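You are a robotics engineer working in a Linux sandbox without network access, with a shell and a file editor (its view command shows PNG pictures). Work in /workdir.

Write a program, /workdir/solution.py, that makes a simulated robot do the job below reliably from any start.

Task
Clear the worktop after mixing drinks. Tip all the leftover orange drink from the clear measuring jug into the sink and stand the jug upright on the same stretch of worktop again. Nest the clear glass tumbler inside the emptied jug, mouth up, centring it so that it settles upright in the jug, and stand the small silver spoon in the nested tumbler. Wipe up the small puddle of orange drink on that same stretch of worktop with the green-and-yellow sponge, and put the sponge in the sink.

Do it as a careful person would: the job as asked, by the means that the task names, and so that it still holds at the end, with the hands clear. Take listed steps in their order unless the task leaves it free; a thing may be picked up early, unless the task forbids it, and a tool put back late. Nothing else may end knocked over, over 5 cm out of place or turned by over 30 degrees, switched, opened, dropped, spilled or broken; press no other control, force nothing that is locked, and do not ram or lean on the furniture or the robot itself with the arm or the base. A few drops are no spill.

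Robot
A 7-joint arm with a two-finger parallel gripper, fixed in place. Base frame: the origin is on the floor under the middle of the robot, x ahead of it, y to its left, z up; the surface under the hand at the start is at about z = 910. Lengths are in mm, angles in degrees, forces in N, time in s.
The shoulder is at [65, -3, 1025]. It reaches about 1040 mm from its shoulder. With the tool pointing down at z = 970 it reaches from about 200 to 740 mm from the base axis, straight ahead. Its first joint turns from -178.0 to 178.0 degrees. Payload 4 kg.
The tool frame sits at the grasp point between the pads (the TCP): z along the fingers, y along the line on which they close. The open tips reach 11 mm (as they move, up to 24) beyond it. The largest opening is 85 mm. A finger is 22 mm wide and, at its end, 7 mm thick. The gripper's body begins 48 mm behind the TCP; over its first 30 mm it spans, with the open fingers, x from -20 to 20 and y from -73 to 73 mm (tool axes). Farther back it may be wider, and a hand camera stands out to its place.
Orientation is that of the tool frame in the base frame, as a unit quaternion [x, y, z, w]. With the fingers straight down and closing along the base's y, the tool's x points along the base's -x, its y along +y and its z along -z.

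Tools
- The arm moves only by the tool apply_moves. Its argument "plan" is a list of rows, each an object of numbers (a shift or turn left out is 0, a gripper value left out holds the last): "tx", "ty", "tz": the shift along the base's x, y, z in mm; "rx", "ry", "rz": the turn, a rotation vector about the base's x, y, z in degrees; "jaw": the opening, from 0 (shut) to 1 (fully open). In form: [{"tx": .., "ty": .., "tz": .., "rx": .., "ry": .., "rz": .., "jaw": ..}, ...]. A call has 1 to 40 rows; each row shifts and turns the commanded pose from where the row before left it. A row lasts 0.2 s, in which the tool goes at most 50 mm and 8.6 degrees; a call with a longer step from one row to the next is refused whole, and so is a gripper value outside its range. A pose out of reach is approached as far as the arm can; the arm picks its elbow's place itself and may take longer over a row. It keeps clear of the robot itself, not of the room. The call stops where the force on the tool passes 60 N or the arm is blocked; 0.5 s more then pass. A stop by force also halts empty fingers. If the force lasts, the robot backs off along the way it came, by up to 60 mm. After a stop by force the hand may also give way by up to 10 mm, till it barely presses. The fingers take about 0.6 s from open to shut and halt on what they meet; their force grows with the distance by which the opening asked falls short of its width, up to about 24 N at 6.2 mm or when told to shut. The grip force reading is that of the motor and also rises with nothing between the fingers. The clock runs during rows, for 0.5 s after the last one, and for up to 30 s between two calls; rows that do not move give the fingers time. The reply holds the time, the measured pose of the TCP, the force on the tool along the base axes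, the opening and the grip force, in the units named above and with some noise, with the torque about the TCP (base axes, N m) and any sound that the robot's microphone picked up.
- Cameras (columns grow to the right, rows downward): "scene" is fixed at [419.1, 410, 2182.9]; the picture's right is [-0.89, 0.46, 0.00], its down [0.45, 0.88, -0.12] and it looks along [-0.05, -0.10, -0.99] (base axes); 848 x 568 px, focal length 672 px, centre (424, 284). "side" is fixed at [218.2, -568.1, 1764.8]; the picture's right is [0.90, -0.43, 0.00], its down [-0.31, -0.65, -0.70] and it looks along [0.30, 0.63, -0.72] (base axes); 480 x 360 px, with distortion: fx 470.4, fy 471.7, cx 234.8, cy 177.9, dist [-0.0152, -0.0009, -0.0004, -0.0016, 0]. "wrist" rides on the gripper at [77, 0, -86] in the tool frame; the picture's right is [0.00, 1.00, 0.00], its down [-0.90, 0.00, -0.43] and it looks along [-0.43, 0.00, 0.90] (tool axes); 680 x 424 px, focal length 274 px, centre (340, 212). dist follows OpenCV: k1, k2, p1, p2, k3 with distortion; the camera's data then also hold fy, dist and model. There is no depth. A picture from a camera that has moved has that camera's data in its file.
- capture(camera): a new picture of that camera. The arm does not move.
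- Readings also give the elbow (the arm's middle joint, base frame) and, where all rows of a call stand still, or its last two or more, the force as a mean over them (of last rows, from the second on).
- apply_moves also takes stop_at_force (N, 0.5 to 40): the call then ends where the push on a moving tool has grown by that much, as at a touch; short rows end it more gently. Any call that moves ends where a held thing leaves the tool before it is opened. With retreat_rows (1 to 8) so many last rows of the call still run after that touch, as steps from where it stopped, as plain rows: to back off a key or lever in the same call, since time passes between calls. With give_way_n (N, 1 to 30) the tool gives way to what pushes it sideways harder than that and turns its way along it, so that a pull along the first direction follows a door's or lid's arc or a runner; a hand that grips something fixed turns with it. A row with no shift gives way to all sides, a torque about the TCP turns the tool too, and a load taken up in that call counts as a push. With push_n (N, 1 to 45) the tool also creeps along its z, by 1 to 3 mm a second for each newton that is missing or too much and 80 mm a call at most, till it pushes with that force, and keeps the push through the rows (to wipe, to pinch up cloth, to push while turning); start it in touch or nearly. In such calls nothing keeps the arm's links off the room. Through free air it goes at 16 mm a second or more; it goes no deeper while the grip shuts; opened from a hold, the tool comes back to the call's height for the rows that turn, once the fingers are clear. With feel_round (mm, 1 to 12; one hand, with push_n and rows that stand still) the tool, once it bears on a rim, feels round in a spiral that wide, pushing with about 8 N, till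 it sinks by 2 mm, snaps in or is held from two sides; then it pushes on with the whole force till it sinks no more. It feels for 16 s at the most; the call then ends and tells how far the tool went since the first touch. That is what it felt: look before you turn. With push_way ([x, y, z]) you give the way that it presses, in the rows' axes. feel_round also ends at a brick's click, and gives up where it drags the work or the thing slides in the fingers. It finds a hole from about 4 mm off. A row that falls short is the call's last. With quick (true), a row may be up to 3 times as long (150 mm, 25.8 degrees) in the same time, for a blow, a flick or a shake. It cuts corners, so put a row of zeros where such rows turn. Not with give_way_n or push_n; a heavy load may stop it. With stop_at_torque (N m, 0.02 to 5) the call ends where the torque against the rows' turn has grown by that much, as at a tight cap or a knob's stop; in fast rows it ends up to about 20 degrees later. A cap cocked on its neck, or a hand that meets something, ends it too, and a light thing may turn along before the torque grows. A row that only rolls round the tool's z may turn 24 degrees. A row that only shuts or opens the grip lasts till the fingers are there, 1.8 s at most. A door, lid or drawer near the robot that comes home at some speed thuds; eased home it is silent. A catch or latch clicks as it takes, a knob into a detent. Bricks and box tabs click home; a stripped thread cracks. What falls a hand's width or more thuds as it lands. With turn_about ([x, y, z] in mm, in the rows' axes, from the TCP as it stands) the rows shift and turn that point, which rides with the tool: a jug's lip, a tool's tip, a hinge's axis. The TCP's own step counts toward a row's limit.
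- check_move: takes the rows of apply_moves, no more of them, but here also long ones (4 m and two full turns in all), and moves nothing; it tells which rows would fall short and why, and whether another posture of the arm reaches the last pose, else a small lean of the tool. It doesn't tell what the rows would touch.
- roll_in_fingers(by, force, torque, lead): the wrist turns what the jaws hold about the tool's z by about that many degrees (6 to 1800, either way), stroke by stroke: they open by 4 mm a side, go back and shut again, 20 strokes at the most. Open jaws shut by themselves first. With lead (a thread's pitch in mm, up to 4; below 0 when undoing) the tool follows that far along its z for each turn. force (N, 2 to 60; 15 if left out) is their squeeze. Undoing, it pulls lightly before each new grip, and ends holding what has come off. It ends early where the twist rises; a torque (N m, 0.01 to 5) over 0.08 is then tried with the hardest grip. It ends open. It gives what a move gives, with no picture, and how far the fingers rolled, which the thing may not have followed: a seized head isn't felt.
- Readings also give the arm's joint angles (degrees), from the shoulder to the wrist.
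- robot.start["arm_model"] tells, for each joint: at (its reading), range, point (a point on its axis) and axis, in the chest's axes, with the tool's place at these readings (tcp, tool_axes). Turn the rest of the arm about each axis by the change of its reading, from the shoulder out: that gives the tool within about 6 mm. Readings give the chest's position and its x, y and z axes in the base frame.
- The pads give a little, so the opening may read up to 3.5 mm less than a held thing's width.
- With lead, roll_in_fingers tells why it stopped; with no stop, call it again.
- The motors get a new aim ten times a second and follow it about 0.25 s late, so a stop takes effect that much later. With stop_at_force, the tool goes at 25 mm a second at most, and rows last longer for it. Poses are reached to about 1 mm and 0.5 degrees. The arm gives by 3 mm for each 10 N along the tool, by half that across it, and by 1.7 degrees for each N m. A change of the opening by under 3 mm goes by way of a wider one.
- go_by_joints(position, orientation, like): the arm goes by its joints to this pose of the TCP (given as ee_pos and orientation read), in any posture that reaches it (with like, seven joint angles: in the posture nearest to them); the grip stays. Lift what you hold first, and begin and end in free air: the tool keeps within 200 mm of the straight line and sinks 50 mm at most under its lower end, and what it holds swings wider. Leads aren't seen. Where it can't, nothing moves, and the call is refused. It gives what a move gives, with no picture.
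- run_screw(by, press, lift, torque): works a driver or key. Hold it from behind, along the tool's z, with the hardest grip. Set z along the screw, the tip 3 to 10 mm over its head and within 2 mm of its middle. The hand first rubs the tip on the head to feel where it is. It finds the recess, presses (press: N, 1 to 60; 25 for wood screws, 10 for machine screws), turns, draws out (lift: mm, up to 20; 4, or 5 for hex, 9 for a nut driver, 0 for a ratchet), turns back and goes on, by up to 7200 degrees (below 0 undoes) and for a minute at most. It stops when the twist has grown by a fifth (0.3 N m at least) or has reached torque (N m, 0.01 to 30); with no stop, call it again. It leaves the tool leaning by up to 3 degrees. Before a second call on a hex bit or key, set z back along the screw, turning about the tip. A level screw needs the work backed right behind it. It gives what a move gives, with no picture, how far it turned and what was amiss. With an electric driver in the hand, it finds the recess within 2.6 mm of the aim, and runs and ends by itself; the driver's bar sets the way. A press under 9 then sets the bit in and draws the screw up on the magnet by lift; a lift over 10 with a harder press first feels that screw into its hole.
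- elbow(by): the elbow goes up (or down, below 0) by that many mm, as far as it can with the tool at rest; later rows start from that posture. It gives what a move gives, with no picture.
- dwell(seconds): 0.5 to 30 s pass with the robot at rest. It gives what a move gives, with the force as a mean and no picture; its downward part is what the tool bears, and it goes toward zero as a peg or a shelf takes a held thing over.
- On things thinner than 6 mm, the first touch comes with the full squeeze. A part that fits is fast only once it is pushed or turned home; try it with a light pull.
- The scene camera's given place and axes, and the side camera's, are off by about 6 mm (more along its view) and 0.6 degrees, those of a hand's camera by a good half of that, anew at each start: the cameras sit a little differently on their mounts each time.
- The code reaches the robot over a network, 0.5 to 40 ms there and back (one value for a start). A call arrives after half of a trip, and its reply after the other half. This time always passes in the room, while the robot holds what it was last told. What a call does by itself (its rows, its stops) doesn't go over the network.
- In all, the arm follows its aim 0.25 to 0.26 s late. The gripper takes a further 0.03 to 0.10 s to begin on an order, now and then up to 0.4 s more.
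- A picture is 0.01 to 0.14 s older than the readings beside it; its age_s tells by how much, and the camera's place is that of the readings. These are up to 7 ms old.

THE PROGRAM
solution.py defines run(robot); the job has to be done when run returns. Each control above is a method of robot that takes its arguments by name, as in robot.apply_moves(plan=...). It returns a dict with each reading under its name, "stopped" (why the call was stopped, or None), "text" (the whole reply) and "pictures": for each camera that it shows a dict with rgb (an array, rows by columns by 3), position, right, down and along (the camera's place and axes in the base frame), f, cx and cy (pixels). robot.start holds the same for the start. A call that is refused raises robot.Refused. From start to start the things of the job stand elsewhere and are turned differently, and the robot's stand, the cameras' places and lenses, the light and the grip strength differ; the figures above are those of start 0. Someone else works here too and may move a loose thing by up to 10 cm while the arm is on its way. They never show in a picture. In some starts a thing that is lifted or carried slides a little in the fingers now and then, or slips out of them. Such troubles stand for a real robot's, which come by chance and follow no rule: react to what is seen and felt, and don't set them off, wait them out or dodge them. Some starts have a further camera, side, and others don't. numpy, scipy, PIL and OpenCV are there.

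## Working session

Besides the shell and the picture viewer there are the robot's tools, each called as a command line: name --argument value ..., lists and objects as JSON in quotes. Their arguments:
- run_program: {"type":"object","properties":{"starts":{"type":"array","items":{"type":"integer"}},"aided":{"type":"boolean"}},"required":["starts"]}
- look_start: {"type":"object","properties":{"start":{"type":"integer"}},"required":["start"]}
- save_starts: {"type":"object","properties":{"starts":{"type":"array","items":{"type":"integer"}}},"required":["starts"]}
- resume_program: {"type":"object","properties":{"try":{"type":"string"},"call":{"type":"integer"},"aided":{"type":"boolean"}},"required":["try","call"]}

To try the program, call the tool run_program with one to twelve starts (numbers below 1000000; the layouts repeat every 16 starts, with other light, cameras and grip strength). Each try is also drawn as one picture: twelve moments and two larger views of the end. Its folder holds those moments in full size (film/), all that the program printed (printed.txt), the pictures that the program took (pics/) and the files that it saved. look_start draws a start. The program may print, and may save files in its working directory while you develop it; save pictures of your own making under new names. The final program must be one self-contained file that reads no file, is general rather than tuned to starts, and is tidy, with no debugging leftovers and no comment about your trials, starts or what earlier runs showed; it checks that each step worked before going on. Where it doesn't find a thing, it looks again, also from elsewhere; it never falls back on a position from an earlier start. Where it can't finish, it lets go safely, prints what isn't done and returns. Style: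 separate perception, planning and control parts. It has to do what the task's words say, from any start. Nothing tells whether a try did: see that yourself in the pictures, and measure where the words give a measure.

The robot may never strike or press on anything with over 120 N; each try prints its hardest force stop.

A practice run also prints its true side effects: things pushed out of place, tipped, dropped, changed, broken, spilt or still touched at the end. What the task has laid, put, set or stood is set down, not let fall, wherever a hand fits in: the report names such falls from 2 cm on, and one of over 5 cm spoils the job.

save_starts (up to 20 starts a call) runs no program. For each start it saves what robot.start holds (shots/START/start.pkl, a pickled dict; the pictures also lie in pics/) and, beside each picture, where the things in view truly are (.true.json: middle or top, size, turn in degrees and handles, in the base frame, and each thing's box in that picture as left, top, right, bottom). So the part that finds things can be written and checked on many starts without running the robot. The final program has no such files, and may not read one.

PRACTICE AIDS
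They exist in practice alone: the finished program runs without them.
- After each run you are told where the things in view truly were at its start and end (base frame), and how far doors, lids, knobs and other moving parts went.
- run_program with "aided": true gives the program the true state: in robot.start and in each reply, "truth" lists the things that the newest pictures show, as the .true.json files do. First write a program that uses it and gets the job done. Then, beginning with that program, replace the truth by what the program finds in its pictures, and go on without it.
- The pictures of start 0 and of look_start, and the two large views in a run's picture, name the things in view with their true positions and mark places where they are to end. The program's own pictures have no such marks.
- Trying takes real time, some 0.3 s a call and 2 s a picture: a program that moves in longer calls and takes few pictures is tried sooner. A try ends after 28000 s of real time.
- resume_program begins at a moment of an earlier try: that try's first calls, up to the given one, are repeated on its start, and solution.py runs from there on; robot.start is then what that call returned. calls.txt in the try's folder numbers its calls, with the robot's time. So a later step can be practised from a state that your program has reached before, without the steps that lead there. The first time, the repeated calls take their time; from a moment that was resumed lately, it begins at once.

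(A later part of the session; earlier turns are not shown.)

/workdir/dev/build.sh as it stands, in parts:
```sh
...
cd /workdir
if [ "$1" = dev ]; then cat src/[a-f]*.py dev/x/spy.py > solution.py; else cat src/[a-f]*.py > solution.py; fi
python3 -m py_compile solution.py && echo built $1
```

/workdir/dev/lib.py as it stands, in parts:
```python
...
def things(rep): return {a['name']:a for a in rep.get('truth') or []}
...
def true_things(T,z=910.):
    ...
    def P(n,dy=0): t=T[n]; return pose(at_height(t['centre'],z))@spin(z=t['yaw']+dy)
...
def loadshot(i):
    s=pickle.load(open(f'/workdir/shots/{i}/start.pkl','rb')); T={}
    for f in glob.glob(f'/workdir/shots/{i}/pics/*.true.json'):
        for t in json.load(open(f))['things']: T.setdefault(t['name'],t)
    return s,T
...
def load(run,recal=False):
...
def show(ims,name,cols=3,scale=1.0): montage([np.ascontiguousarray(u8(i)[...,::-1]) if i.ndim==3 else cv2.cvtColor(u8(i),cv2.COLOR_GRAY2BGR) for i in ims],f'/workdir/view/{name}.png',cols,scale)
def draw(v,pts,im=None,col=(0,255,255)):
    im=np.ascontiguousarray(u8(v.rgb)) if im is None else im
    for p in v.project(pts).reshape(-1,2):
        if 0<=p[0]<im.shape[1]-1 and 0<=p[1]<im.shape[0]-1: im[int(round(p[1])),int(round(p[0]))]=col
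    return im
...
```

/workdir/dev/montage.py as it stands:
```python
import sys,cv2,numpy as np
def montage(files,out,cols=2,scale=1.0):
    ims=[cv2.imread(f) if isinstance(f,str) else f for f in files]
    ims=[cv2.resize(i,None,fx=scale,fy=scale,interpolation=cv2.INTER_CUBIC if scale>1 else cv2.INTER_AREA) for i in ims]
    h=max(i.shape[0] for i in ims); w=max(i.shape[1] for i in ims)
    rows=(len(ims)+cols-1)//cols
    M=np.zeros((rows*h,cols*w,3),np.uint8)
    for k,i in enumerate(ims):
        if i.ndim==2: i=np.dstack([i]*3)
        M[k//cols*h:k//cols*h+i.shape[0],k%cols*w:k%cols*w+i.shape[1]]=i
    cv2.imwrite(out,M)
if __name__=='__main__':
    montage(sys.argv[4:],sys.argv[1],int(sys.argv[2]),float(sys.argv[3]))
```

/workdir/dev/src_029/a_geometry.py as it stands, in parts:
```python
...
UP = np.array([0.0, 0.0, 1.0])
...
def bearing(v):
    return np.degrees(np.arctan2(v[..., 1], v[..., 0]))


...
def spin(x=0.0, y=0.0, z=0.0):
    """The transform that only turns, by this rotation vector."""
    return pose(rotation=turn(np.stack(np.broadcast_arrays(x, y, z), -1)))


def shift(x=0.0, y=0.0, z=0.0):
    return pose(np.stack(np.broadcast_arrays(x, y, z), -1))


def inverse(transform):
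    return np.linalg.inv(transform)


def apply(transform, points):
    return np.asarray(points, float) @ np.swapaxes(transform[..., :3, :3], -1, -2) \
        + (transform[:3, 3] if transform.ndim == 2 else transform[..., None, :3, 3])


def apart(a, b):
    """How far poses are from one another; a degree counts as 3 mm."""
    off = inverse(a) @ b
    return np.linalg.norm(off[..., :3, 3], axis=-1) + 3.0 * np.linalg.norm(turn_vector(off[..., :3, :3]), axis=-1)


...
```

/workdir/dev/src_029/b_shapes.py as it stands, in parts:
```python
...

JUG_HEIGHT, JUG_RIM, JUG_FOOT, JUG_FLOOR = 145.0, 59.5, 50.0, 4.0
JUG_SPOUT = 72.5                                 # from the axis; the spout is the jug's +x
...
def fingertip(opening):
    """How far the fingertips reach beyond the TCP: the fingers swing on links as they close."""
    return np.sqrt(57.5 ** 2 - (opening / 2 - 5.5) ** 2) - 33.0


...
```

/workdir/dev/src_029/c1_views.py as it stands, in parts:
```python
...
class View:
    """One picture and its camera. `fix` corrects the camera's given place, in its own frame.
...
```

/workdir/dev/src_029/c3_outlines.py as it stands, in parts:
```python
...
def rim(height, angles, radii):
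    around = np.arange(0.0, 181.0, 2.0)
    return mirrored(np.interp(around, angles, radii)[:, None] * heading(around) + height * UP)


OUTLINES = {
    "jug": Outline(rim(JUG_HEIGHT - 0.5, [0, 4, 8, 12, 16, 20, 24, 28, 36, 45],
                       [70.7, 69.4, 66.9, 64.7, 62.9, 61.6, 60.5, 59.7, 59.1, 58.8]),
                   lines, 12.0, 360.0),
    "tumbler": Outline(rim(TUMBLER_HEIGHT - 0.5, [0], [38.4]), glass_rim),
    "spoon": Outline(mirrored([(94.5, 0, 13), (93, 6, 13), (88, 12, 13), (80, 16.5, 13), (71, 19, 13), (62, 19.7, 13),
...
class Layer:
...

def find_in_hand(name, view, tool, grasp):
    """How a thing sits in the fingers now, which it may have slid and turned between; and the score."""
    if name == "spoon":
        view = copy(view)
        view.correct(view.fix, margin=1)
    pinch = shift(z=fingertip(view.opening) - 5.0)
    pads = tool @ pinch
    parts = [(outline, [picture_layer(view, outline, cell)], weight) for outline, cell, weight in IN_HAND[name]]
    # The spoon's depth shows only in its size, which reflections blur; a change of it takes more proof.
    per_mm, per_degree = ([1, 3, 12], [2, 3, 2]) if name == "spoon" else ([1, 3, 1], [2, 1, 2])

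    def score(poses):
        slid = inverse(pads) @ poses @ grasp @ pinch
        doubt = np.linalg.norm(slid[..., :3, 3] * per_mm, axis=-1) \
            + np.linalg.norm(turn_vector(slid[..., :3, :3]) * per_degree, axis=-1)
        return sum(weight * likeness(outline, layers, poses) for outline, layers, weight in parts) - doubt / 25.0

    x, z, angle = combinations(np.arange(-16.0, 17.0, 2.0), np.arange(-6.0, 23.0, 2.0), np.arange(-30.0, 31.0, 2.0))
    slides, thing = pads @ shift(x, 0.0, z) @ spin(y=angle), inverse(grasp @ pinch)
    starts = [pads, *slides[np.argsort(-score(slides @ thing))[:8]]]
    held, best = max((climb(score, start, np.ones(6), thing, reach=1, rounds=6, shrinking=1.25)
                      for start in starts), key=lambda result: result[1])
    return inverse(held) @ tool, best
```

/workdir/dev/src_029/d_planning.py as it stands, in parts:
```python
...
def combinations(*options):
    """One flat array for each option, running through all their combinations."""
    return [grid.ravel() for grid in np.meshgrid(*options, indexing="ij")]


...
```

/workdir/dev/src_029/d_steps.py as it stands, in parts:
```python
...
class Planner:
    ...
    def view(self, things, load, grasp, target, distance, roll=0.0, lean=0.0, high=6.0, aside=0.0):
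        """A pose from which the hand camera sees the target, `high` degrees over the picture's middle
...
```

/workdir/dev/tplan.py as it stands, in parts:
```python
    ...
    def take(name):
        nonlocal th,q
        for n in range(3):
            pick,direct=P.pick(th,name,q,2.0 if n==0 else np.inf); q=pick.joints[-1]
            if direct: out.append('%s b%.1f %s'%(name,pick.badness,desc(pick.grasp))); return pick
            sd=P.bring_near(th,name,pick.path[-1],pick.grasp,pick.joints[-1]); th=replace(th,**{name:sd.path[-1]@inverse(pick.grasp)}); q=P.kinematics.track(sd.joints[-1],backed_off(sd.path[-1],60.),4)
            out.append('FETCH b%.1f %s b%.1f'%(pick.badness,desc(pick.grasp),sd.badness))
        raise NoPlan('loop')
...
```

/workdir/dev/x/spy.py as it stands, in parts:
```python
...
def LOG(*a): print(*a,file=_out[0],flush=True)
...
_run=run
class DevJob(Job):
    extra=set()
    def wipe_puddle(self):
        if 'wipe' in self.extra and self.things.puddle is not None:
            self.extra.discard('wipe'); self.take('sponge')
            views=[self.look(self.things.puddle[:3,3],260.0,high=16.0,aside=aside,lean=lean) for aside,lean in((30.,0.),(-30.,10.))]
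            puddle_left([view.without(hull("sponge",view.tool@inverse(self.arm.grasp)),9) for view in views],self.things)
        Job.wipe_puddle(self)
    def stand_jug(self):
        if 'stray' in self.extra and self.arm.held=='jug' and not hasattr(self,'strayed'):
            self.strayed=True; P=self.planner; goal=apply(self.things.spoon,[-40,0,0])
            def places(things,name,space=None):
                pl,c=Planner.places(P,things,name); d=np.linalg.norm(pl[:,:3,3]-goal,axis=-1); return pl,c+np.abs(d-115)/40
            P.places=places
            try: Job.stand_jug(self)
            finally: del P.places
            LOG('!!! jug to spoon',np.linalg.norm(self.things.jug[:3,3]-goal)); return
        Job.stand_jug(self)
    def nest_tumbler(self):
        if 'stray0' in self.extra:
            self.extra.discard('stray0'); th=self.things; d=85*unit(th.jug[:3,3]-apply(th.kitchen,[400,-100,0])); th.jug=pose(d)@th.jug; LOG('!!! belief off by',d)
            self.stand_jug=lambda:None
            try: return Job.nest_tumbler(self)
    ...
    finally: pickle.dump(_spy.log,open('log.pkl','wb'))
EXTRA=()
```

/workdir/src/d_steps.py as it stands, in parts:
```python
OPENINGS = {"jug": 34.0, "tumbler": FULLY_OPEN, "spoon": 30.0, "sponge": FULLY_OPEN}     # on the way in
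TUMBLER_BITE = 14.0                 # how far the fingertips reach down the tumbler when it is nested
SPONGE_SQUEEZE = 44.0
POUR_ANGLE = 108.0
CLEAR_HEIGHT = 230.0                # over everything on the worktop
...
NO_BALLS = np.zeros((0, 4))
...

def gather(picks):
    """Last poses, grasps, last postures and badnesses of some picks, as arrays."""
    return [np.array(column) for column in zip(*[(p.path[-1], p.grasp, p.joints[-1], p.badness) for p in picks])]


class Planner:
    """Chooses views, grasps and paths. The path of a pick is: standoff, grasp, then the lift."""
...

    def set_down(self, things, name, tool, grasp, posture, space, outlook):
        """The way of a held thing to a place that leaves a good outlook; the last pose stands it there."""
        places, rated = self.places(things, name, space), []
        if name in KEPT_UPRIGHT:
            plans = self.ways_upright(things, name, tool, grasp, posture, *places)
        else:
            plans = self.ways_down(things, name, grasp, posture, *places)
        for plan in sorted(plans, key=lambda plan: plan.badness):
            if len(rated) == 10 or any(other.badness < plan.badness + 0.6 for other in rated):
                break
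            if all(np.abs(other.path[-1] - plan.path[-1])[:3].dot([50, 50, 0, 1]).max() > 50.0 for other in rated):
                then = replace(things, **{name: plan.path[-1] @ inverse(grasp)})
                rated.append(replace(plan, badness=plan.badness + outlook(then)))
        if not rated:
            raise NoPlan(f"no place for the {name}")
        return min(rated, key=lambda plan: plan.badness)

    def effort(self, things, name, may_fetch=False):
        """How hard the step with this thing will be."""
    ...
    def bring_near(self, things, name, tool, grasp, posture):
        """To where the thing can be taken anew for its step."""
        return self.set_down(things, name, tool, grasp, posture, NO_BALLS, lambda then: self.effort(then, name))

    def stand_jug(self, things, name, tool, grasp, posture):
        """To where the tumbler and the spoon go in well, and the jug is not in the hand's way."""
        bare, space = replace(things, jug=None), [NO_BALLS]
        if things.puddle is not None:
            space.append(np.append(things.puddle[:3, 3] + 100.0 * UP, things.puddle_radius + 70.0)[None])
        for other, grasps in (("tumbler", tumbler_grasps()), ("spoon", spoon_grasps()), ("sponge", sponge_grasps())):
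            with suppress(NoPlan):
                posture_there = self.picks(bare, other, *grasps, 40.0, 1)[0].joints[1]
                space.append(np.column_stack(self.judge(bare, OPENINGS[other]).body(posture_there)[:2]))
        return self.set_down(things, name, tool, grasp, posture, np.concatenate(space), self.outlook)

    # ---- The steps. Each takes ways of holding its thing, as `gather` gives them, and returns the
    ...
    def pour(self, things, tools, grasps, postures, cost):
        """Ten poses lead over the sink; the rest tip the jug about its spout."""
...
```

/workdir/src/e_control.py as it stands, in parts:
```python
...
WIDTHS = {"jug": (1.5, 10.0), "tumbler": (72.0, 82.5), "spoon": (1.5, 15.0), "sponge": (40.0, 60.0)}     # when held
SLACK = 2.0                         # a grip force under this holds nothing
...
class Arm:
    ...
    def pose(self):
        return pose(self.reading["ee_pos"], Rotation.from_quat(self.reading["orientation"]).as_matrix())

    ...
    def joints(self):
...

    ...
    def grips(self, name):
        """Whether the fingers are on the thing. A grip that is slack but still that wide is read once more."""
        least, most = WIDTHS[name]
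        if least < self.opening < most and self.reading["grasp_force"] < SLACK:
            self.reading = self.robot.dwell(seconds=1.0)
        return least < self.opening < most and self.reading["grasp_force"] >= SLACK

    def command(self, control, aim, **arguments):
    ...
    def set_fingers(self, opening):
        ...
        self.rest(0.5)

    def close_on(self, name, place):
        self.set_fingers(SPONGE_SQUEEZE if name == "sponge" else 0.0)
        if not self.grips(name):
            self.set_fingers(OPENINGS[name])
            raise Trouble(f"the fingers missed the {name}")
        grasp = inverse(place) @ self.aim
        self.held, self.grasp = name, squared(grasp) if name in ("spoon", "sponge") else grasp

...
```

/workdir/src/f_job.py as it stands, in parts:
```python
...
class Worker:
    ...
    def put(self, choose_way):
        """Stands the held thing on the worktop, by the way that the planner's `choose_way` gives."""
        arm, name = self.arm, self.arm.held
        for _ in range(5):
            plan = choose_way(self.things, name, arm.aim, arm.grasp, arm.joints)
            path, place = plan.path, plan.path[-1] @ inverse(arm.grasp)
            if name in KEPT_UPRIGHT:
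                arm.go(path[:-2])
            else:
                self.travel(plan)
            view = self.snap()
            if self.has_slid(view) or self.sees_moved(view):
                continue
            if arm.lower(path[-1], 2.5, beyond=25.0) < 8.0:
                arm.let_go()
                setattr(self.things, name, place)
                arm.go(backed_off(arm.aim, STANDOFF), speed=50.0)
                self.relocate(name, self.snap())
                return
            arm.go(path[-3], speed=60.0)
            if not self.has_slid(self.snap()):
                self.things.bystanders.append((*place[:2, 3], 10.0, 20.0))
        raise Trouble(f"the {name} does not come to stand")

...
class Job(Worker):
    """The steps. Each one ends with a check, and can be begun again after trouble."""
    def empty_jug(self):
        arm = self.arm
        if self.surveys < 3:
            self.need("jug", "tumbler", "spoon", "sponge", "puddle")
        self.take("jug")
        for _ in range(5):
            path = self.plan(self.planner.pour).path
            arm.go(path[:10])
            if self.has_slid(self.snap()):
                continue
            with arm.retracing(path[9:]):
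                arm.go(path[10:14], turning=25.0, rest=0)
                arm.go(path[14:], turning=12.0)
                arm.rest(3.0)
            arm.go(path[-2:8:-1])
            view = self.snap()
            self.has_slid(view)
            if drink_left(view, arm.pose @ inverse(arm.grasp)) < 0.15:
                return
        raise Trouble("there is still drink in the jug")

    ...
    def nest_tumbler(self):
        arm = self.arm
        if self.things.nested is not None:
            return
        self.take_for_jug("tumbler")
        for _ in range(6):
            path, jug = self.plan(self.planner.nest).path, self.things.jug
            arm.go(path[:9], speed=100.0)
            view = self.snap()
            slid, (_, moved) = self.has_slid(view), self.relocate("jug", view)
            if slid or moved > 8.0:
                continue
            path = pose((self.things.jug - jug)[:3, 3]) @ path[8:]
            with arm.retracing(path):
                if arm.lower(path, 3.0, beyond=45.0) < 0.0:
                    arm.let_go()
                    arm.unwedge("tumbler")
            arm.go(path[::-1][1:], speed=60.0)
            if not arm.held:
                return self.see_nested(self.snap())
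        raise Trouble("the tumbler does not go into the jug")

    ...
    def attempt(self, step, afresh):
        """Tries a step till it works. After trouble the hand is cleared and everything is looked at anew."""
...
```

```bash
cd /workdir/dev; cat > w2.py <<'E'
from lib import *
import re
for f in sorted(glob.glob('/workdir/runs/0*/dev.txt')):
    w0=None; rows=[]; first=None
    for l in open(f):
        m=re.match(r'(\d+) (\S+) \S+ \[.*?\] F \[.*?\] w (\S+) (\S+)',l)
        if m:
            n=int(m[1])
            if m[2].endswith('close_on/set_fingers/rest'): w0=float(m[3]); first=None
        m=re.match(r'(\d+) ',l)
        if m: n=int(m[1])
        m=re.search(r'HELD jug true centre in tool \[(.*?)\] thought \[(.*?)\] tilt (\S+) w (\S+)',l)
        if m:
            a,b=[np.array(m[k].split(),float) for k in(1,2)]
            if first is None: first=b
            if np.linalg.norm(a-first)>7.5 or abs(float(m[4])-w0)>0.5: rows.append('%d: w %.1f>%s slid %s tilt %s'%(n,w0,m[4],(a-first).round().astype(int).tolist(),m[3]))
    if rows: print(f.split('/')[-2],' | '.join(rows[:1]+rows[-1:] if len(rows)>1 else rows))
E
python3 w2.py | cut -c1-200; ls /workdir/runs/*/log.pkl | wc -l;  ls /workdir/runs/*/dev.txt | wc -l
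```

```text
009_start33 41: w 5.5>4.1 slid [7, 0, 9] tilt 7 | 43: w 5.5>4.1 slid [6, 0, 9] tilt 1
013_start40 32: w 6.6>5.9 slid [1, 1, -1] tilt 1 | 41: w 6.6>6.0 slid [0, 1, -1] tilt 1
014_start43 40: w 4.7>3.9 slid [9, -1, 2] tilt 6 | 42: w 4.7>3.9 slid [8, 0, 2] tilt 2
014_start46 33: w 6.7>6.0 slid [0, 1, 0] tilt 0
015_start47 34: w 5.7>5.0 slid [4, 1, 2] tilt 3
015_start54 31: w 5.1>3.2 slid [-9, -9, 35] tilt 7
015_start57 37: w 6.9>6.3 slid [0, 2, -1] tilt 1
016_start53 31: w 6.3>4.7 slid [3, -1, 6] tilt 4 | 40: w 6.3>4.5 slid [9, 0, 9] tilt 5
017_start53 29: w 6.1>5.7 slid [1, -1, 8] tilt 2 | 42: w 6.1>4.7 slid [9, -2, 19] tilt 2
017_start69 39: w 6.1>5.3 slid [0, -2, 1] tilt 1
017_start77 36: w 4.0>3.4 slid [-1, 2, 2] tilt 1 | 43: w 4.0>3.4 slid [-3, 2, 2] tilt 1
017_start78 38: w 6.0>5.4 slid [2, 2, 2] tilt 2 | 40: w 6.0>5.4 slid [1, 1, 2] tilt 2
018_start80 34: w 6.2>5.5 slid [0, 1, 2] tilt 2 | 41: w 6.2>4.4 slid [4, 1, 6] tilt 2
018_start83 32: w 3.8>3.1 slid [0, 0, 9] tilt 1 | 39: w 3.8>3.1 slid [0, 0, 8] tilt 0
019_start86 42: w 6.9>5.5 slid [3, -1, 7] tilt 7 | 44: w 6.9>5.5 slid [2, -1, 7] tilt 3
019_start88 33: w 6.2>5.6 slid [-5, 3, 12] tilt 2 | 47: w 6.2>4.5 slid [-3, 0, 16] tilt 1
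019_start89 43: w 6.7>6.3 slid [2, 0, 9] tilt 6 | 45: w 6.7>6.3 slid [1, 1, 9] tilt 1
028_start115 45: w 3.7>2.9 slid [0, 0, 11] tilt 1 | 47: w 3.7>2.9 slid [0, 0, 11] tilt 3
033_start236 34: w 5.5>5.4 slid [6, 1, 6] tilt 6 | 45: w 5.5>5.1 slid [9, 1, 7] tilt 2
034_start240 35: w 5.8>5.2 slid [1, 1, 5] tilt 3 | 46: w 5.8>3.7 slid [9, 1, 12] tilt 1
034_start243 42: w 5.5>5.1 slid [8, -1, 3] tilt 7 | 44: w 5.5>5.1 slid [8, -1, 3] tilt 4
034_start245 42: w 6.0>5.3 slid [2, -1, 0] tilt 2
034_start250 33: w 6.1>3.7 slid [-20, 21, 33] tilt 15 | 35: w 6.1>3.7 slid [-20, 20, 33] tilt 14
79
100
```

```bash
cd /workdir/dev; python3 - <<'E'
from lib import *
for d in sorted(glob.glob('/workdir/shots/2???')):
    im=cv2.imread(d+'/pics/000_wrist.png'); print(round(im.mean()),end=' ')
print()
import re
# collect every in-hand view of the jug, with its truth
out=[]
for f in sorted(glob.glob('/workdir/runs/0*/log.pkl')):
    if int(f.split('/')[-2][:3])<12: continue
    L=pickle.load(open(f,'rb')); w=85; tool=None
    for i,(n,k,r) in enumerate(L):
        w=r.get('grip_width',w)
        if 'ee_pos' in r: tool=pose(r['ee_pos'],Rotation.from_quat(r['orientation']).as_matrix())
        if k.get('held')=='jug' and k.get('camera')=='wrist' and 'fix' in k:
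            t=things(r).get('measuring jug')
            if t: out.append(dict(run=f.split('/')[-2],call=i,pic=r['pictures']['wrist'],w=w,fix=k['fix'],tool=tool,grasp=k['grasp'],centre=apply(inverse(tool),t['centre']),tilt=t.get('tilt'),tag=k['tag']))
print(len(out),sorted({o['run'] for o in out if o['run'][-2:] in('54','50')})); pickle.dump(out,open('/tmp/jugs.pkl','wb'))
J=[o for o in out if o['run']=='034_start250']; ims=[]
for o in J+[o for o in out if o['run'].endswith('start54')][:1]+[o for o in out if o['run'].endswith('start240')][:1]:
    v=View(o['pic'],o['w'],o['fix']); ims.append(draw(v,apply(o['tool']@inverse(o['grasp']),OUTLINES['jug'].points)))
show(ims,'a',2,0.8)
E
```

```text
121 107 113 121 112 118 115 102 101 122 118 90 103 109 96 103 113 122 135 131 
229 ['015_start50', '034_start250']
```

View /workdir/view/a.png

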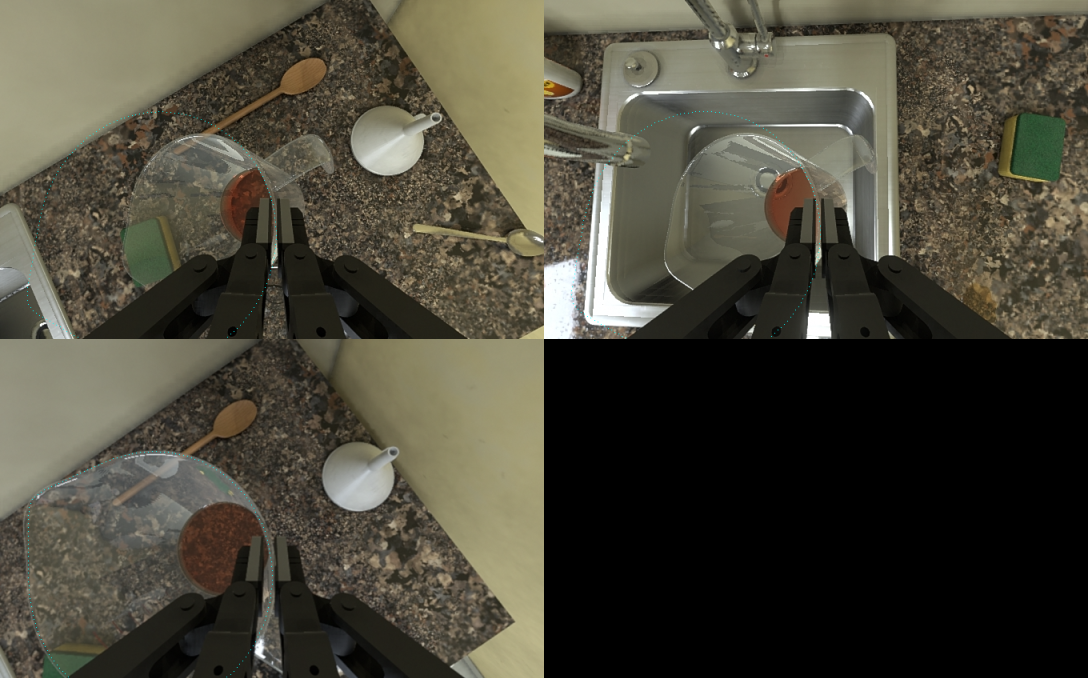

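```bash
cd /workdir; python3 - <<'E'
import sys
sys.path.insert(0,'dev'); from sub import sub
sub('c3_outlines.py','''def find_in_hand(name, view, tool, grasp):
''','''def hanging(grasp):
    """Moves, in the frame of the pinch `grasp`, of a jug that has slid down till its rim is at the fingertips."""
    down, centre = -grasp[2, :3], inverse(grasp)[:3, 3]
    along_rim = spin(y=np.degrees(np.arctan2(down[0], down[2])))
    x, z, swing, sag = combinations(np.arange(-10.0, 11.0, 2.0), np.arange(-10.0, 7.0, 2.0),
                                    np.arange(-16.0, 17.0, 2.0), np.arange(0.0, 21.0, 3.0))
    return along_rim @ spin(x=sag * np.sign(centre[1]), y=swing) @ shift(x, 0.0, z + JUG_HEIGHT - grasp[2, 3]) \\
        @ inverse(along_rim)


def find_in_hand(name, view, tool, grasp):
''')
sub('c3_outlines.py','''    slides, thing = pads @ shift(x, 0.0, z) @ spin(y=angle), inverse(grasp @ pinch)
    starts = [pads, *slides[np.argsort(-score(slides @ thing))[:8]]]
''','''    families, thing, starts = [shift(x, 0.0, z) @ spin(y=angle)], inverse(grasp @ pinch), [pads]
    if name == "jug" and view.opening < JUG_WALL + 1.5:
        families.append(hanging(grasp @ pinch))
    for slides in families:
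        starts += list(pads @ slides[np.argsort(-score(pads @ slides @ thing))[:8]])
''')
sub('b_shapes.py','''JUG_HEIGHT, JUG_RIM, JUG_FOOT, JUG_FLOOR = 145.0, 59.5, 50.0, 4.0''','''JUG_HEIGHT, JUG_RIM, JUG_FOOT, JUG_FLOOR, JUG_WALL = 145.0, 59.5, 50.0, 4.0, 3.0''')
E
cd dev; cat > w3.py <<'E'
from lib import *
J=[o for o in pickle.load(open('/tmp/jugs.pkl','rb')) if o['w']<4.5]; print(len(J))
def bite(g): return JUG_HEIGHT-apply(g,[0,0,fingertip(0.)])[2]
for o in J[int(sys.argv[1])::2]:
    v=View(o['pic'],o['w'],o['fix']); t=time.time(); g,s=find_in_hand('jug',v,o['tool'],o['grasp']); c=lambda g:apply(inverse(g),[-14.3,0,72.5])
    print(o['run'][4:],o['call'],'w',o['w'],'score %.1f apart %.0f bite %.0f>%.0f err before %.0f after %.0f t%.0f'%(s,apart(inverse(g),inverse(o['grasp'])),bite(o['grasp']),bite(g),np.linalg.norm(c(o['grasp'])-o['centre']),np.linalg.norm(c(g)-o['centre']),time.time()-t))
E
export OMP_NUM_THREADS=1; python3 w3.py 0 > /tmp/a.txt & python3 w3.py 1 > /tmp/b.txt; wait; sort /tmp/a.txt /tmp/b.txt
```

```text
27
27
start115 32 w 3.7 score 10.7 apart 12 bite 38>35 err before 1 after 5 t4
start115 34 w 3.7 score 9.7 apart 18 bite 38>34 err before 1 after 7 t4
start115 39 w 3.3 score 8.4 apart 15 bite 38>31 err before 6 after 4 t5
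start115 41 w 3.3 score 8.3 apart 18 bite 38>32 err before 6 after 4 t5
start115 45 w 2.9 score 8.1 apart 24 bite 38>24 err before 11 after 7 t5
start115 47 w 2.9 score 7.4 apart 3 bite 24>25 err before 7 after 6 t5
start240 44 w 3.7 score 10.9 apart 41 bite 15>18 err before 16 after 9 t4
start240 46 w 3.7 score 14.1 apart 11 bite 18>22 err before 9 after 6 t5
start250 33 w 3.7 score 13.7 apart 101 bite 30>-2 err before 44 after 2 t5
start250 35 w 3.7 score 15.5 apart 99 bite 30>3 err before 43 after 5 t4
start43 33 w 4.4 score 13.5 apart 14 bite 35>31 err before 2 after 5 t5
start43 35 w 4.4 score 16.1 apart 3 bite 31>30 err before 4 after 4 t5
start43 40 w 3.9 score 9.9 apart 26 bite 31>36 err before 10 after 3 t4
start43 42 w 3.9 score 11.1 apart 8 bite 35>34 err before 3 after 3 t5
start61 34 w 3.8 score 11.5 apart 7 bite 38>37 err before 2 after 4 t5
start61 36 w 3.8 score 13.9 apart 9 bite 38>39 err before 2 after 2 t5
start61 41 w 3.8 score 11.4 apart 9 bite 38>38 err before 2 after 3 t5
start61 43 w 3.8 score 7.6 apart 9 bite 38>37 err before 2 after 3 t5
start75 31 w 4.4 score 11.6 apart 8 bite 35>32 err before 1 after 3 t5
start75 33 w 4.1 score 14.9 apart 21 bite 35>30 err before 2 after 3 t4
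start75 35 w 4.1 score 12.8 apart 3 bite 30>29 err before 3 after 4 t4
start75 40 w 4.1 score 8.8 apart 12 bite 30>32 err before 3 after 2 t4
start75 42 w 4.1 score 11.1 apart 5 bite 30>29 err before 3 after 6 t4
start77 34 w 4.0 score 11.3 apart 10 bite 38>36 err before 2 after 5 t5
start77 36 w 3.4 score 13.7 apart 9 bite 38>38 err before 3 after 2 t5
start77 41 w 3.4 score 9.1 apart 28 bite 38>37 err before 3 after 4 t5
start77 43 w 3.4 score 8.2 apart 4 bite 37>35 err before 4 after 3 t5
```

```bash
cd /workdir; python3 - <<'E'
import sys
sys.path.insert(0,'dev'); from sub import sub
sub('d_steps.py','''def gather(picks):''','''def hangs_loosely(name, grasp):
    """Whether the fingers have only the edge of the jug's rim."""
    return name == "jug" and JUG_HEIGHT - apply(grasp, [0.0, 0.0, fingertip(0.0)])[2] < LEAST_JUG_BITE


def as_let_go(tool, grasp):
    """The grasp of a jug that cannot be held upright, as if it stood on the lowest point of its foot."""
    held = tool @ inverse(grasp)
    return inverse(pose(held[:3, 3] - JUG_FOOT * np.hypot(*held[:2, 2]) * UP) @ spin(z=bearing(held[:3, 0]))) @ tool


def gather(picks):''')
sub('d_steps.py','''SPONGE_SQUEEZE = 44.0
''','''LEAST_JUG_BITE = 18.0               # and how far they must reach down the jug for it to be tipped
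SPONGE_SQUEEZE = 44.0
''')
sub('d_steps.py','''    def set_down(self, things, name, tool, grasp, posture, space, outlook):
        """The way of a held thing to a place that leaves a good outlook; the last pose stands it there."""
        places, rated = self.places(things, name, space), []
''','''    def set_down(self, things, name, tool, grasp, posture, places, outlook):
        """The way of a held thing to one of the places that leaves a good outlook; the last pose stands it there."""
        rated = []
''')
sub('d_steps.py','''        return self.set_down(things, name, tool, grasp, posture, NO_BALLS, lambda then: self.effort(then, name))
''','''        return self.set_down(things, name, tool, grasp, posture, self.places(things, name),
                             lambda then: self.effort(then, name))

    def put_back(self, things, name, tool, grasp, posture):
        """By a short way, to where the thing was taken from or to another place near by."""
        places, cost = self.places(things, name)
        places, cost = np.concatenate([getattr(things, name)[None], places]), np.append(0.0, cost)
        cost += np.linalg.norm((places - tool @ inverse(grasp))[:, :2, 3], axis=-1) / 100.0
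        return self.set_down(things, name, tool, grasp, posture, (places, cost),
                             lambda then: self.effort(then, name, True))
''')
sub('d_steps.py','''        return self.set_down(things, name, tool, grasp, posture, np.concatenate(space), self.outlook)
''','''        places = self.places(things, name, np.concatenate(space))
        return self.set_down(things, name, tool, grasp, posture, places, self.outlook)
''')
sub('e_control.py','''        """Whether the fingers are on the thing. A grip that is slack but still that wide is read once more."""
        least, most = WIDTHS[name]
        if least < self.opening < most and self.reading["grasp_force"] < SLACK:
            self.reading = self.robot.dwell(seconds=1.0)
        return least < self.opening < most and self.reading["grasp_force"] >= SLACK
''','''        """Whether the fingers are on the thing. A grip that is slack but wide enough is read once more."""
        if self.opening > WIDTHS[name][0] and self.reading["grasp_force"] < SLACK:
            self.reading = self.robot.dwell(seconds=1.0)
        return self.opening > WIDTHS[name][0] and self.reading["grasp_force"] >= SLACK
''')
sub('e_control.py','''        if not self.grips(name):
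            self.set_fingers(OPENINGS[name])''','''        if not self.grips(name) or self.opening > WIDTHS[name][1]:
            self.set_fingers(OPENINGS[name])''')
sub('f_job.py','''            plan = choose_way(self.things, name, arm.aim, arm.grasp, arm.joints)
            path, place = plan.path, plan.path[-1] @ inverse(arm.grasp)
''','''            grasp = as_let_go(arm.aim, arm.grasp) if hangs_loosely(name, arm.grasp) else arm.grasp
            plan = choose_way(self.things, name, arm.aim, grasp, arm.joints)
            path, place = plan.path, plan.path[-1] @ inverse(grasp)
''')
sub('f_job.py','''        self.take("jug")
        for _ in range(5):
            path = self.plan(self.planner.pour).path
''','''        for _ in range(6):
            self.take("jug")
            if hangs_loosely("jug", arm.grasp):
                self.put(self.planner.put_back)
                continue
            path = self.plan(self.planner.pour).path
''')
s=open('dev/x/spy.py').read()
s=s.replace('''class DevJob(Job):
    extra=set()
''','''class DevJob(Job):
    extra=set()
    def pick_up(self,name,pick):
        if name=='jug' and 'shallow' in self.extra:
            self.extra.discard('shallow'); b=JUG_HEIGHT-apply(pick.grasp,[0,0,fingertip(0.)])[2]; want=np.random.default_rng(int(time.time()*1000)).choice([3.,5.,8.]); d=b-want; LOG('!!! shallow',b,want)
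            path=pick.path.copy(); path[1]=shift(z=d)@path[1]; path[2]=shift(z=d)@path[2]; path[3:]=shift(z=np.maximum(path[2,2,3]-path[3:,2,3],0))@path[3:]
            arm=self.arm; f=arm.close_on
            arm.close_on=lambda n,place:f(n,shift(z=d)@place)
            try: return Job.pick_up(self,name,replace(pick,path=path))
            finally: del arm.close_on
        Job.pick_up(self,name,pick)
    def do(self):
        if 'jugonly' in self.extra: return [self.attempt(self.empty_jug,True),self.attempt(self.stand_jug,False)]
        return Job.do(self)
''').replace("EXTRA=()","EXTRA=('shallow','jugonly')")
open('dev/x/spy.py','w').write(s)
E
awk 'length>120{print FILENAME": "FNR}' src/*.py; dev/build.sh dev; cd dev; cat > w4.py <<'E'
from tplan import *
for i in range(int(sys.argv[1]),16,2):
    s,T=loadshot(i); th=true_things(T); P=Planner(s); q=P.view(th,None,np.eye(4),apply(th.kitchen,[390,-110,0.]),400.,roll=60.).joints[0]
    pick,direct=P.pick(th,'jug',q,2.0); G=pick.grasp; pinch=shift(z=fingertip(3.5)-5); H=hanging(G@pinch); out=[]
    k=np.ravel_multi_index((5,4,8,5),(11,9,17,7)); G2=inverse(pinch@H[k]@inverse(G@pinch))
    pl=P.pour(th,*gather([pick])) if direct else None
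    for tool,qq in [(pick.path[-1],pick.joints[-1])]+([(pl.path[9],pl.joints[9])] if pl else []):
        held=tool@inverse(G2); g=as_let_go(tool,G2); t=time.time()
        try: sd=P.put_back(th,'jug',tool,g,qq); out.append('h%.0f tilt%.0f b%.1f moved %.0f top %.0f t%.0f'%((tool@inverse(g))[2,3]-910,np.degrees(np.arccos(held[2,2])),sd.badness,np.linalg.norm((sd.path[-1]@inverse(g)-th.jug)[:2,3]),(sd.path@inverse(g))[2:,2,3].max()-910,time.time()-t))
        except NoPlan as e: out.append('FAIL %s'%e)
    print(i,hangs_loosely('jug',G),hangs_loosely('jug',G2),out,flush=True)
E
export OMP_NUM_THREADS=1; python3 w4.py 0 > /tmp/a.txt & python3 w4.py 1 > /tmp/b.txt; wait; sort -n /tmp/a.txt /tmp/b.txt
```

```text
built dev
0 False True ['h78 tilt15 b1.9 moved 0 top 40 t1', 'h78 tilt15 b5.6 moved 202 top 125 t1']
1 False True ['h78 tilt15 b3.3 moved 0 top 40 t1', 'h78 tilt15 b2.0 moved 328 top 40 t1']
2 False True ['h74 tilt15 b2.3 moved 51 top 125 t1', 'h74 tilt15 b5.4 moved 330 top 125 t2']
3 False True ['h74 tilt15 b2.7 moved 35 top 125 t1', 'h74 tilt15 b5.8 moved 308 top 40 t1']
4 False True ['h78 tilt15 b3.2 moved 0 top 40 t1', 'h78 tilt15 b4.6 moved 400 top 40 t2']
5 False True ['h78 tilt15 b2.4 moved 195 top 175 t1', 'h78 tilt15 b6.4 moved 221 top 175 t2']
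6 False True ['h81 tilt15 b1.1 moved 0 top 40 t1', 'h81 tilt15 b5.7 moved 323 top 125 t2']
7 False True ['h78 tilt15 b2.4 moved 0 top 40 t1', 'h78 tilt15 b7.2 moved 249 top 125 t1']
8 False True ['h81 tilt15 b2.3 moved 205 top 40 t1', 'h81 tilt15 b3.8 moved 315 top 40 t1']
9 False True ['h81 tilt15 b1.6 moved 0 top 125 t1', 'h81 tilt15 b4.2 moved 256 top 125 t1']
10 False True ['h78 tilt15 b3.7 moved 0 top 40 t1', 'h78 tilt15 b2.8 moved 313 top 40 t2']
11 False True ['h78 tilt15 b0.9 moved 0 top 40 t1', 'h78 tilt15 b7.3 moved 297 top 125 t3']
12 False True ['h74 tilt15 b3.8 moved 279 top 125 t5', 'h74 tilt15 b5.8 moved 335 top 125 t3']
13 False True ['h71 tilt15 b2.9 moved 127 top 40 t9', 'h71 tilt15 b5.6 moved 210 top 125 t5']
14 False True ['h-2 tilt15 b1.6 moved 0 top 40 t1', 'h-2 tilt15 b3.2 moved 225 top 40 t1']
15 False True ['h-6 tilt15 b2.5 moved 106 top 125 t1']
```

```bash
cd /workdir && ls && cat dev/build.sh && cat dev/x/spy.py && wc -l src/*.py && ls runs | tail -30
```

```text
__pycache__
dev
pics
runs
shots
solution.py
src
start0
view
#!/bin/bash
# build.sh [dev]
cd /workdir
if [ "$1" = dev ]; then cat src/[a-f]*.py dev/x/spy.py > solution.py; else cat src/[a-f]*.py > solution.py; fi
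python3 -m py_compile solution.py && echo built $1


# ---------------------------------------------------------------- development only
import pickle,time,traceback,sys
np.set_printoptions(precision=1,suppress=True,linewidth=200)
_out=[None]
def LOG(*a): print(*a,file=_out[0],flush=True)
NAMES={'jug':'measuring jug','tumbler':'tumbler','spoon':'spoon','sponge':'sponge'}
CENTRE={'jug':[-14.3,0,72.5],'tumbler':[0,0,46],'spoon':[0,0,9],'sponge':[0,0,15.5]}
def _tag():
    skip={'f','_tag','command','picture','follow','run','do','attempt','<module>','<listcomp>','w','_run'}
    return '/'.join(fr.name for fr in traceback.extract_stack() if fr.filename==_tag.__code__.co_filename and fr.name not in skip)
class Spy:
    def __init__(s,r): s.r=r; s.start=r.start; s.Refused=r.Refused; s.log=[('start',{},r.start)]; s.T={}; s.note(r.start); s.job=None
    def note(s,rep):
        for a in rep.get('truth') or []:
            o=s.T.get(a['name']); s.T[a['name']]=a
            if o and a['name'] in NAMES.values() and getattr(s,'job',None) and NAMES.get(s.job.arm.held)!=a['name'] and np.linalg.norm(np.subtract(o['centre'],a['centre']))>5:
                LOG('   MOVED',a['name'],o['centre'],'->',a['centre'],'yaw',o.get('yaw'),a.get('yaw'),'tilt',a.get('tilt'))
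    def __getattr__(s,n):
        def f(**k):
            t=time.time(); rep=getattr(s.r,n)(**k); arm=s.job.arm; tag=_tag()
            s.log.append((n,dict(k,tag=tag,held=arm.held,grasp=arm.grasp.copy(),fix=s.job.wrist_fix,things=s.job.things and dict(vars(s.job.things))),rep)); s.note(rep)
            if 'ee_pos' in rep:
                snd=[l[:150] for l in rep['text'].split('\n') if 'sound' in l.lower() or 'heard' in l.lower()]
                LOG(len(s.log)-1,tag,rep['clock'],rep['ee_pos'],'F',rep['contact_force'],'w',rep['grip_width'],rep['grasp_force'],'q',[round(a) for a in rep['joint angles']],(rep['stopped'] or '')[:70],*snd)
            else:
                LOG(len(s.log)-1,tag,k['camera'])
                t=[a for a in rep.get('truth') or [] if a['name']==NAMES.get(arm.held)]
                if t: LOG('   HELD',arm.held,'true centre in tool',apply(inverse(arm.pose),t[0]['centre']),'thought',apply(inverse(arm.grasp),CENTRE[arm.held]),'tilt',t[0].get('tilt'),'w',arm.opening)
            return rep
        return f
def _wrap(name,say):
    f=globals()[name]
    def w(*a,**k):
        t=time.process_time(); r=f(*a,**k)
        try: LOG('   #',name,say(r,*a,**k),'t%.1f'%(time.process_time()-t))
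        except Exception as e: LOG('   #',name,'?',repr(e))
        return r
    globals()[name]=w
def _find(r,name,views,*a,**k):
    t=_spy.T.get(NAMES[name]); e=''
    if t: e='err %s yaw %.0f'%((apply(r[0],CENTRE[name])-t['centre']),wrap(2*(bearing(r[0][:3,0])-t.get('yaw',0)))/2)
    return '%s n%d score %.1f at %s %s'%(name,len(views),r[1],r[0][:2,3],e)
def _hand(r,name,view,tool,grasp):
    d=inverse(r[0])@grasp
    return '%s score %.1f apart %.1f centre %s turn %s'%(name,r[1],apart(inverse(r[0]),inverse(grasp)),apply(inverse(r[0]),CENTRE[name]),turn_vector(d[:3,:3]))
_run=run
class DevJob(Job):
    extra=set()
    def pick_up(self,name,pick):
        if name=='jug' and 'shallow' in self.extra:
            self.extra.discard('shallow'); b=JUG_HEIGHT-apply(pick.grasp,[0,0,fingertip(0.)])[2]; want=np.random.default_rng(int(time.time()*1000)).choice([3.,5.,8.]); d=b-want; LOG('!!! shallow',b,want)
            path=pick.path.copy(); path[1]=shift(z=d)@path[1]; path[2]=shift(z=d)@path[2]; path[3:]=shift(z=np.maximum(path[2,2,3]-path[3:,2,3],0))@path[3:]
            arm=self.arm; f=arm.close_on
            arm.close_on=lambda n,place:f(n,shift(z=d)@place)
            try: return Job.pick_up(self,name,replace(pick,path=path))
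            finally: del arm.close_on
        Job.pick_up(self,name,pick)
    def do(self):
        if 'jugonly' in self.extra: return [self.attempt(self.empty_jug,True),self.attempt(self.stand_jug,False)]
        return Job.do(self)
    def wipe_puddle(self):
        if 'wipe' in self.extra and self.things.puddle is not None:
            self.extra.discard('wipe'); self.take('sponge')
            views=[self.look(self.things.puddle[:3,3],260.0,high=16.0,aside=aside,lean=lean) for aside,lean in((30.,0.),(-30.,10.))]
            puddle_left([view.without(hull("sponge",view.tool@inverse(self.arm.grasp)),9) for view in views],self.things)
        Job.wipe_puddle(self)
    def stand_jug(self):
        if 'stray' in self.extra and self.arm.held=='jug' and not hasattr(self,'strayed'):
            self.strayed=True; P=self.planner; goal=apply(self.things.spoon,[-40,0,0])
            def places(things,name,space=None):
                pl,c=Planner.places(P,things,name); d=np.linalg.norm(pl[:,:3,3]-goal,axis=-1); return pl,c+np.abs(d-115)/40
            P.places=places
            try: Job.stand_jug(self)
            finally: del P.places
            LOG('!!! jug to spoon',np.linalg.norm(self.things.jug[:3,3]-goal)); return
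        Job.stand_jug(self)
    def nest_tumbler(self):
        if 'stray0' in self.extra:
            self.extra.discard('stray0'); th=self.things; d=85*unit(th.jug[:3,3]-apply(th.kitchen,[400,-100,0])); th.jug=pose(d)@th.jug; LOG('!!! belief off by',d)
            self.stand_jug=lambda:None
            try: return Job.nest_tumbler(self)
            finally: del self.stand_jug
        Job.nest_tumbler(self)
    def stand_spoon(self):
        if 'stray' in self.extra and self.things.nested is not None:
            self.extra.discard('stray'); th=self.things; d=90*unit(th.jug[:3,3]-apply(th.spoon,[-40,0,0])); th.jug=pose(d)@th.jug; LOG('!!! belief off by',d)
        if 'spoon' in self.extra and self.things.nested is not None:
            self.extra.discard('spoon'); spoon_scores([self.look(self.things.jug[:3,3]+100.0*UP,270.0,lean=lean) for lean in(35.,0.)],self.things)
        if 'movejug' in self.extra and self.things.nested is not None:
            self.extra.discard('movejug'); self.move_jug()
        if 'badspoon' in self.extra and self.things.nested is not None:
            self.take_for_jug('spoon'); self.extra.discard('badspoon'); a=np.random.default_rng(int(time.time())).choice([-16.,16.,-24.,24.]); LOG('!!! wrong hold by',a)
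            self.arm.grasp=inverse(shift(z=21.)@spin(y=a)@shift(z=-21.)@inverse(self.arm.grasp)); self.has_slid=lambda view:False
            try: return Job.stand_spoon(self)
            finally: del self.has_slid
        Job.stand_spoon(self)
def run(robot):
    global _spy
    _out[0]=open('dev.txt','w'); _spy=Spy(robot); job=_spy.job=DevJob(_spy); job.extra=set(EXTRA); t0=time.time()
    _wrap('find',_find); _wrap('find_in_hand',_hand)
    _wrap('drink_left',lambda r,*a:'%.3f'%r); _wrap('spoon_scores',lambda r,*a:'%.1f,%.1f'%tuple(r))
    _wrap('puddle_left',lambda r,*a:'%.3f'%r); _wrap('find_puddle',lambda r,v,th:r[0] is not None and (apply(inverse(th.kitchen),r[0][:3,3]),round(r[1])))
    _wrap('find_bystanders',lambda r,v,th:(len(r),max(b[3] for b in r)))
    _wrap('calibrate_wrist',lambda r,*a:(r[:3,3],turn_vector(r[:3,:3])))
    real=print
    def both(*a,**k):
        real(*a,**k)
        if not k: LOG('!!!',*a)
    globals()['print']=both
    try: print('undone',job.do(),'clock',job.arm.reading['clock'],'real %.0f'%(time.time()-t0))
    except Exception: print(traceback.format_exc()[-1200:])
    finally: pickle.dump(_spy.log,open('log.pkl','wb'))
EXTRA=('shallow','jugonly')
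   100 src/a_geometry.py
    66 src/b_shapes.py
   229 src/c1_views.py
   175 src/c2_worktop.py
   230 src/c3_outlines.py
    98 src/c4_checks.py
   227 src/d_planning.py
   435 src/d_steps.py
   145 src/e_control.py
   382 src/f_job.py
  2087 total
029_start213
029_start214
029_start215
029_start216
029_start217
029_start218
029_start219
029_start220
029_start221
029_start222
029_start223
030_start220
031_start220
032_start220
033_start220
033_start233
033_start235
033_start236
034_start236
034_start240
034_start241
034_start242
034_start243
034_start244
034_start245
034_start246
034_start247
034_start248
034_start250
034_start255
```

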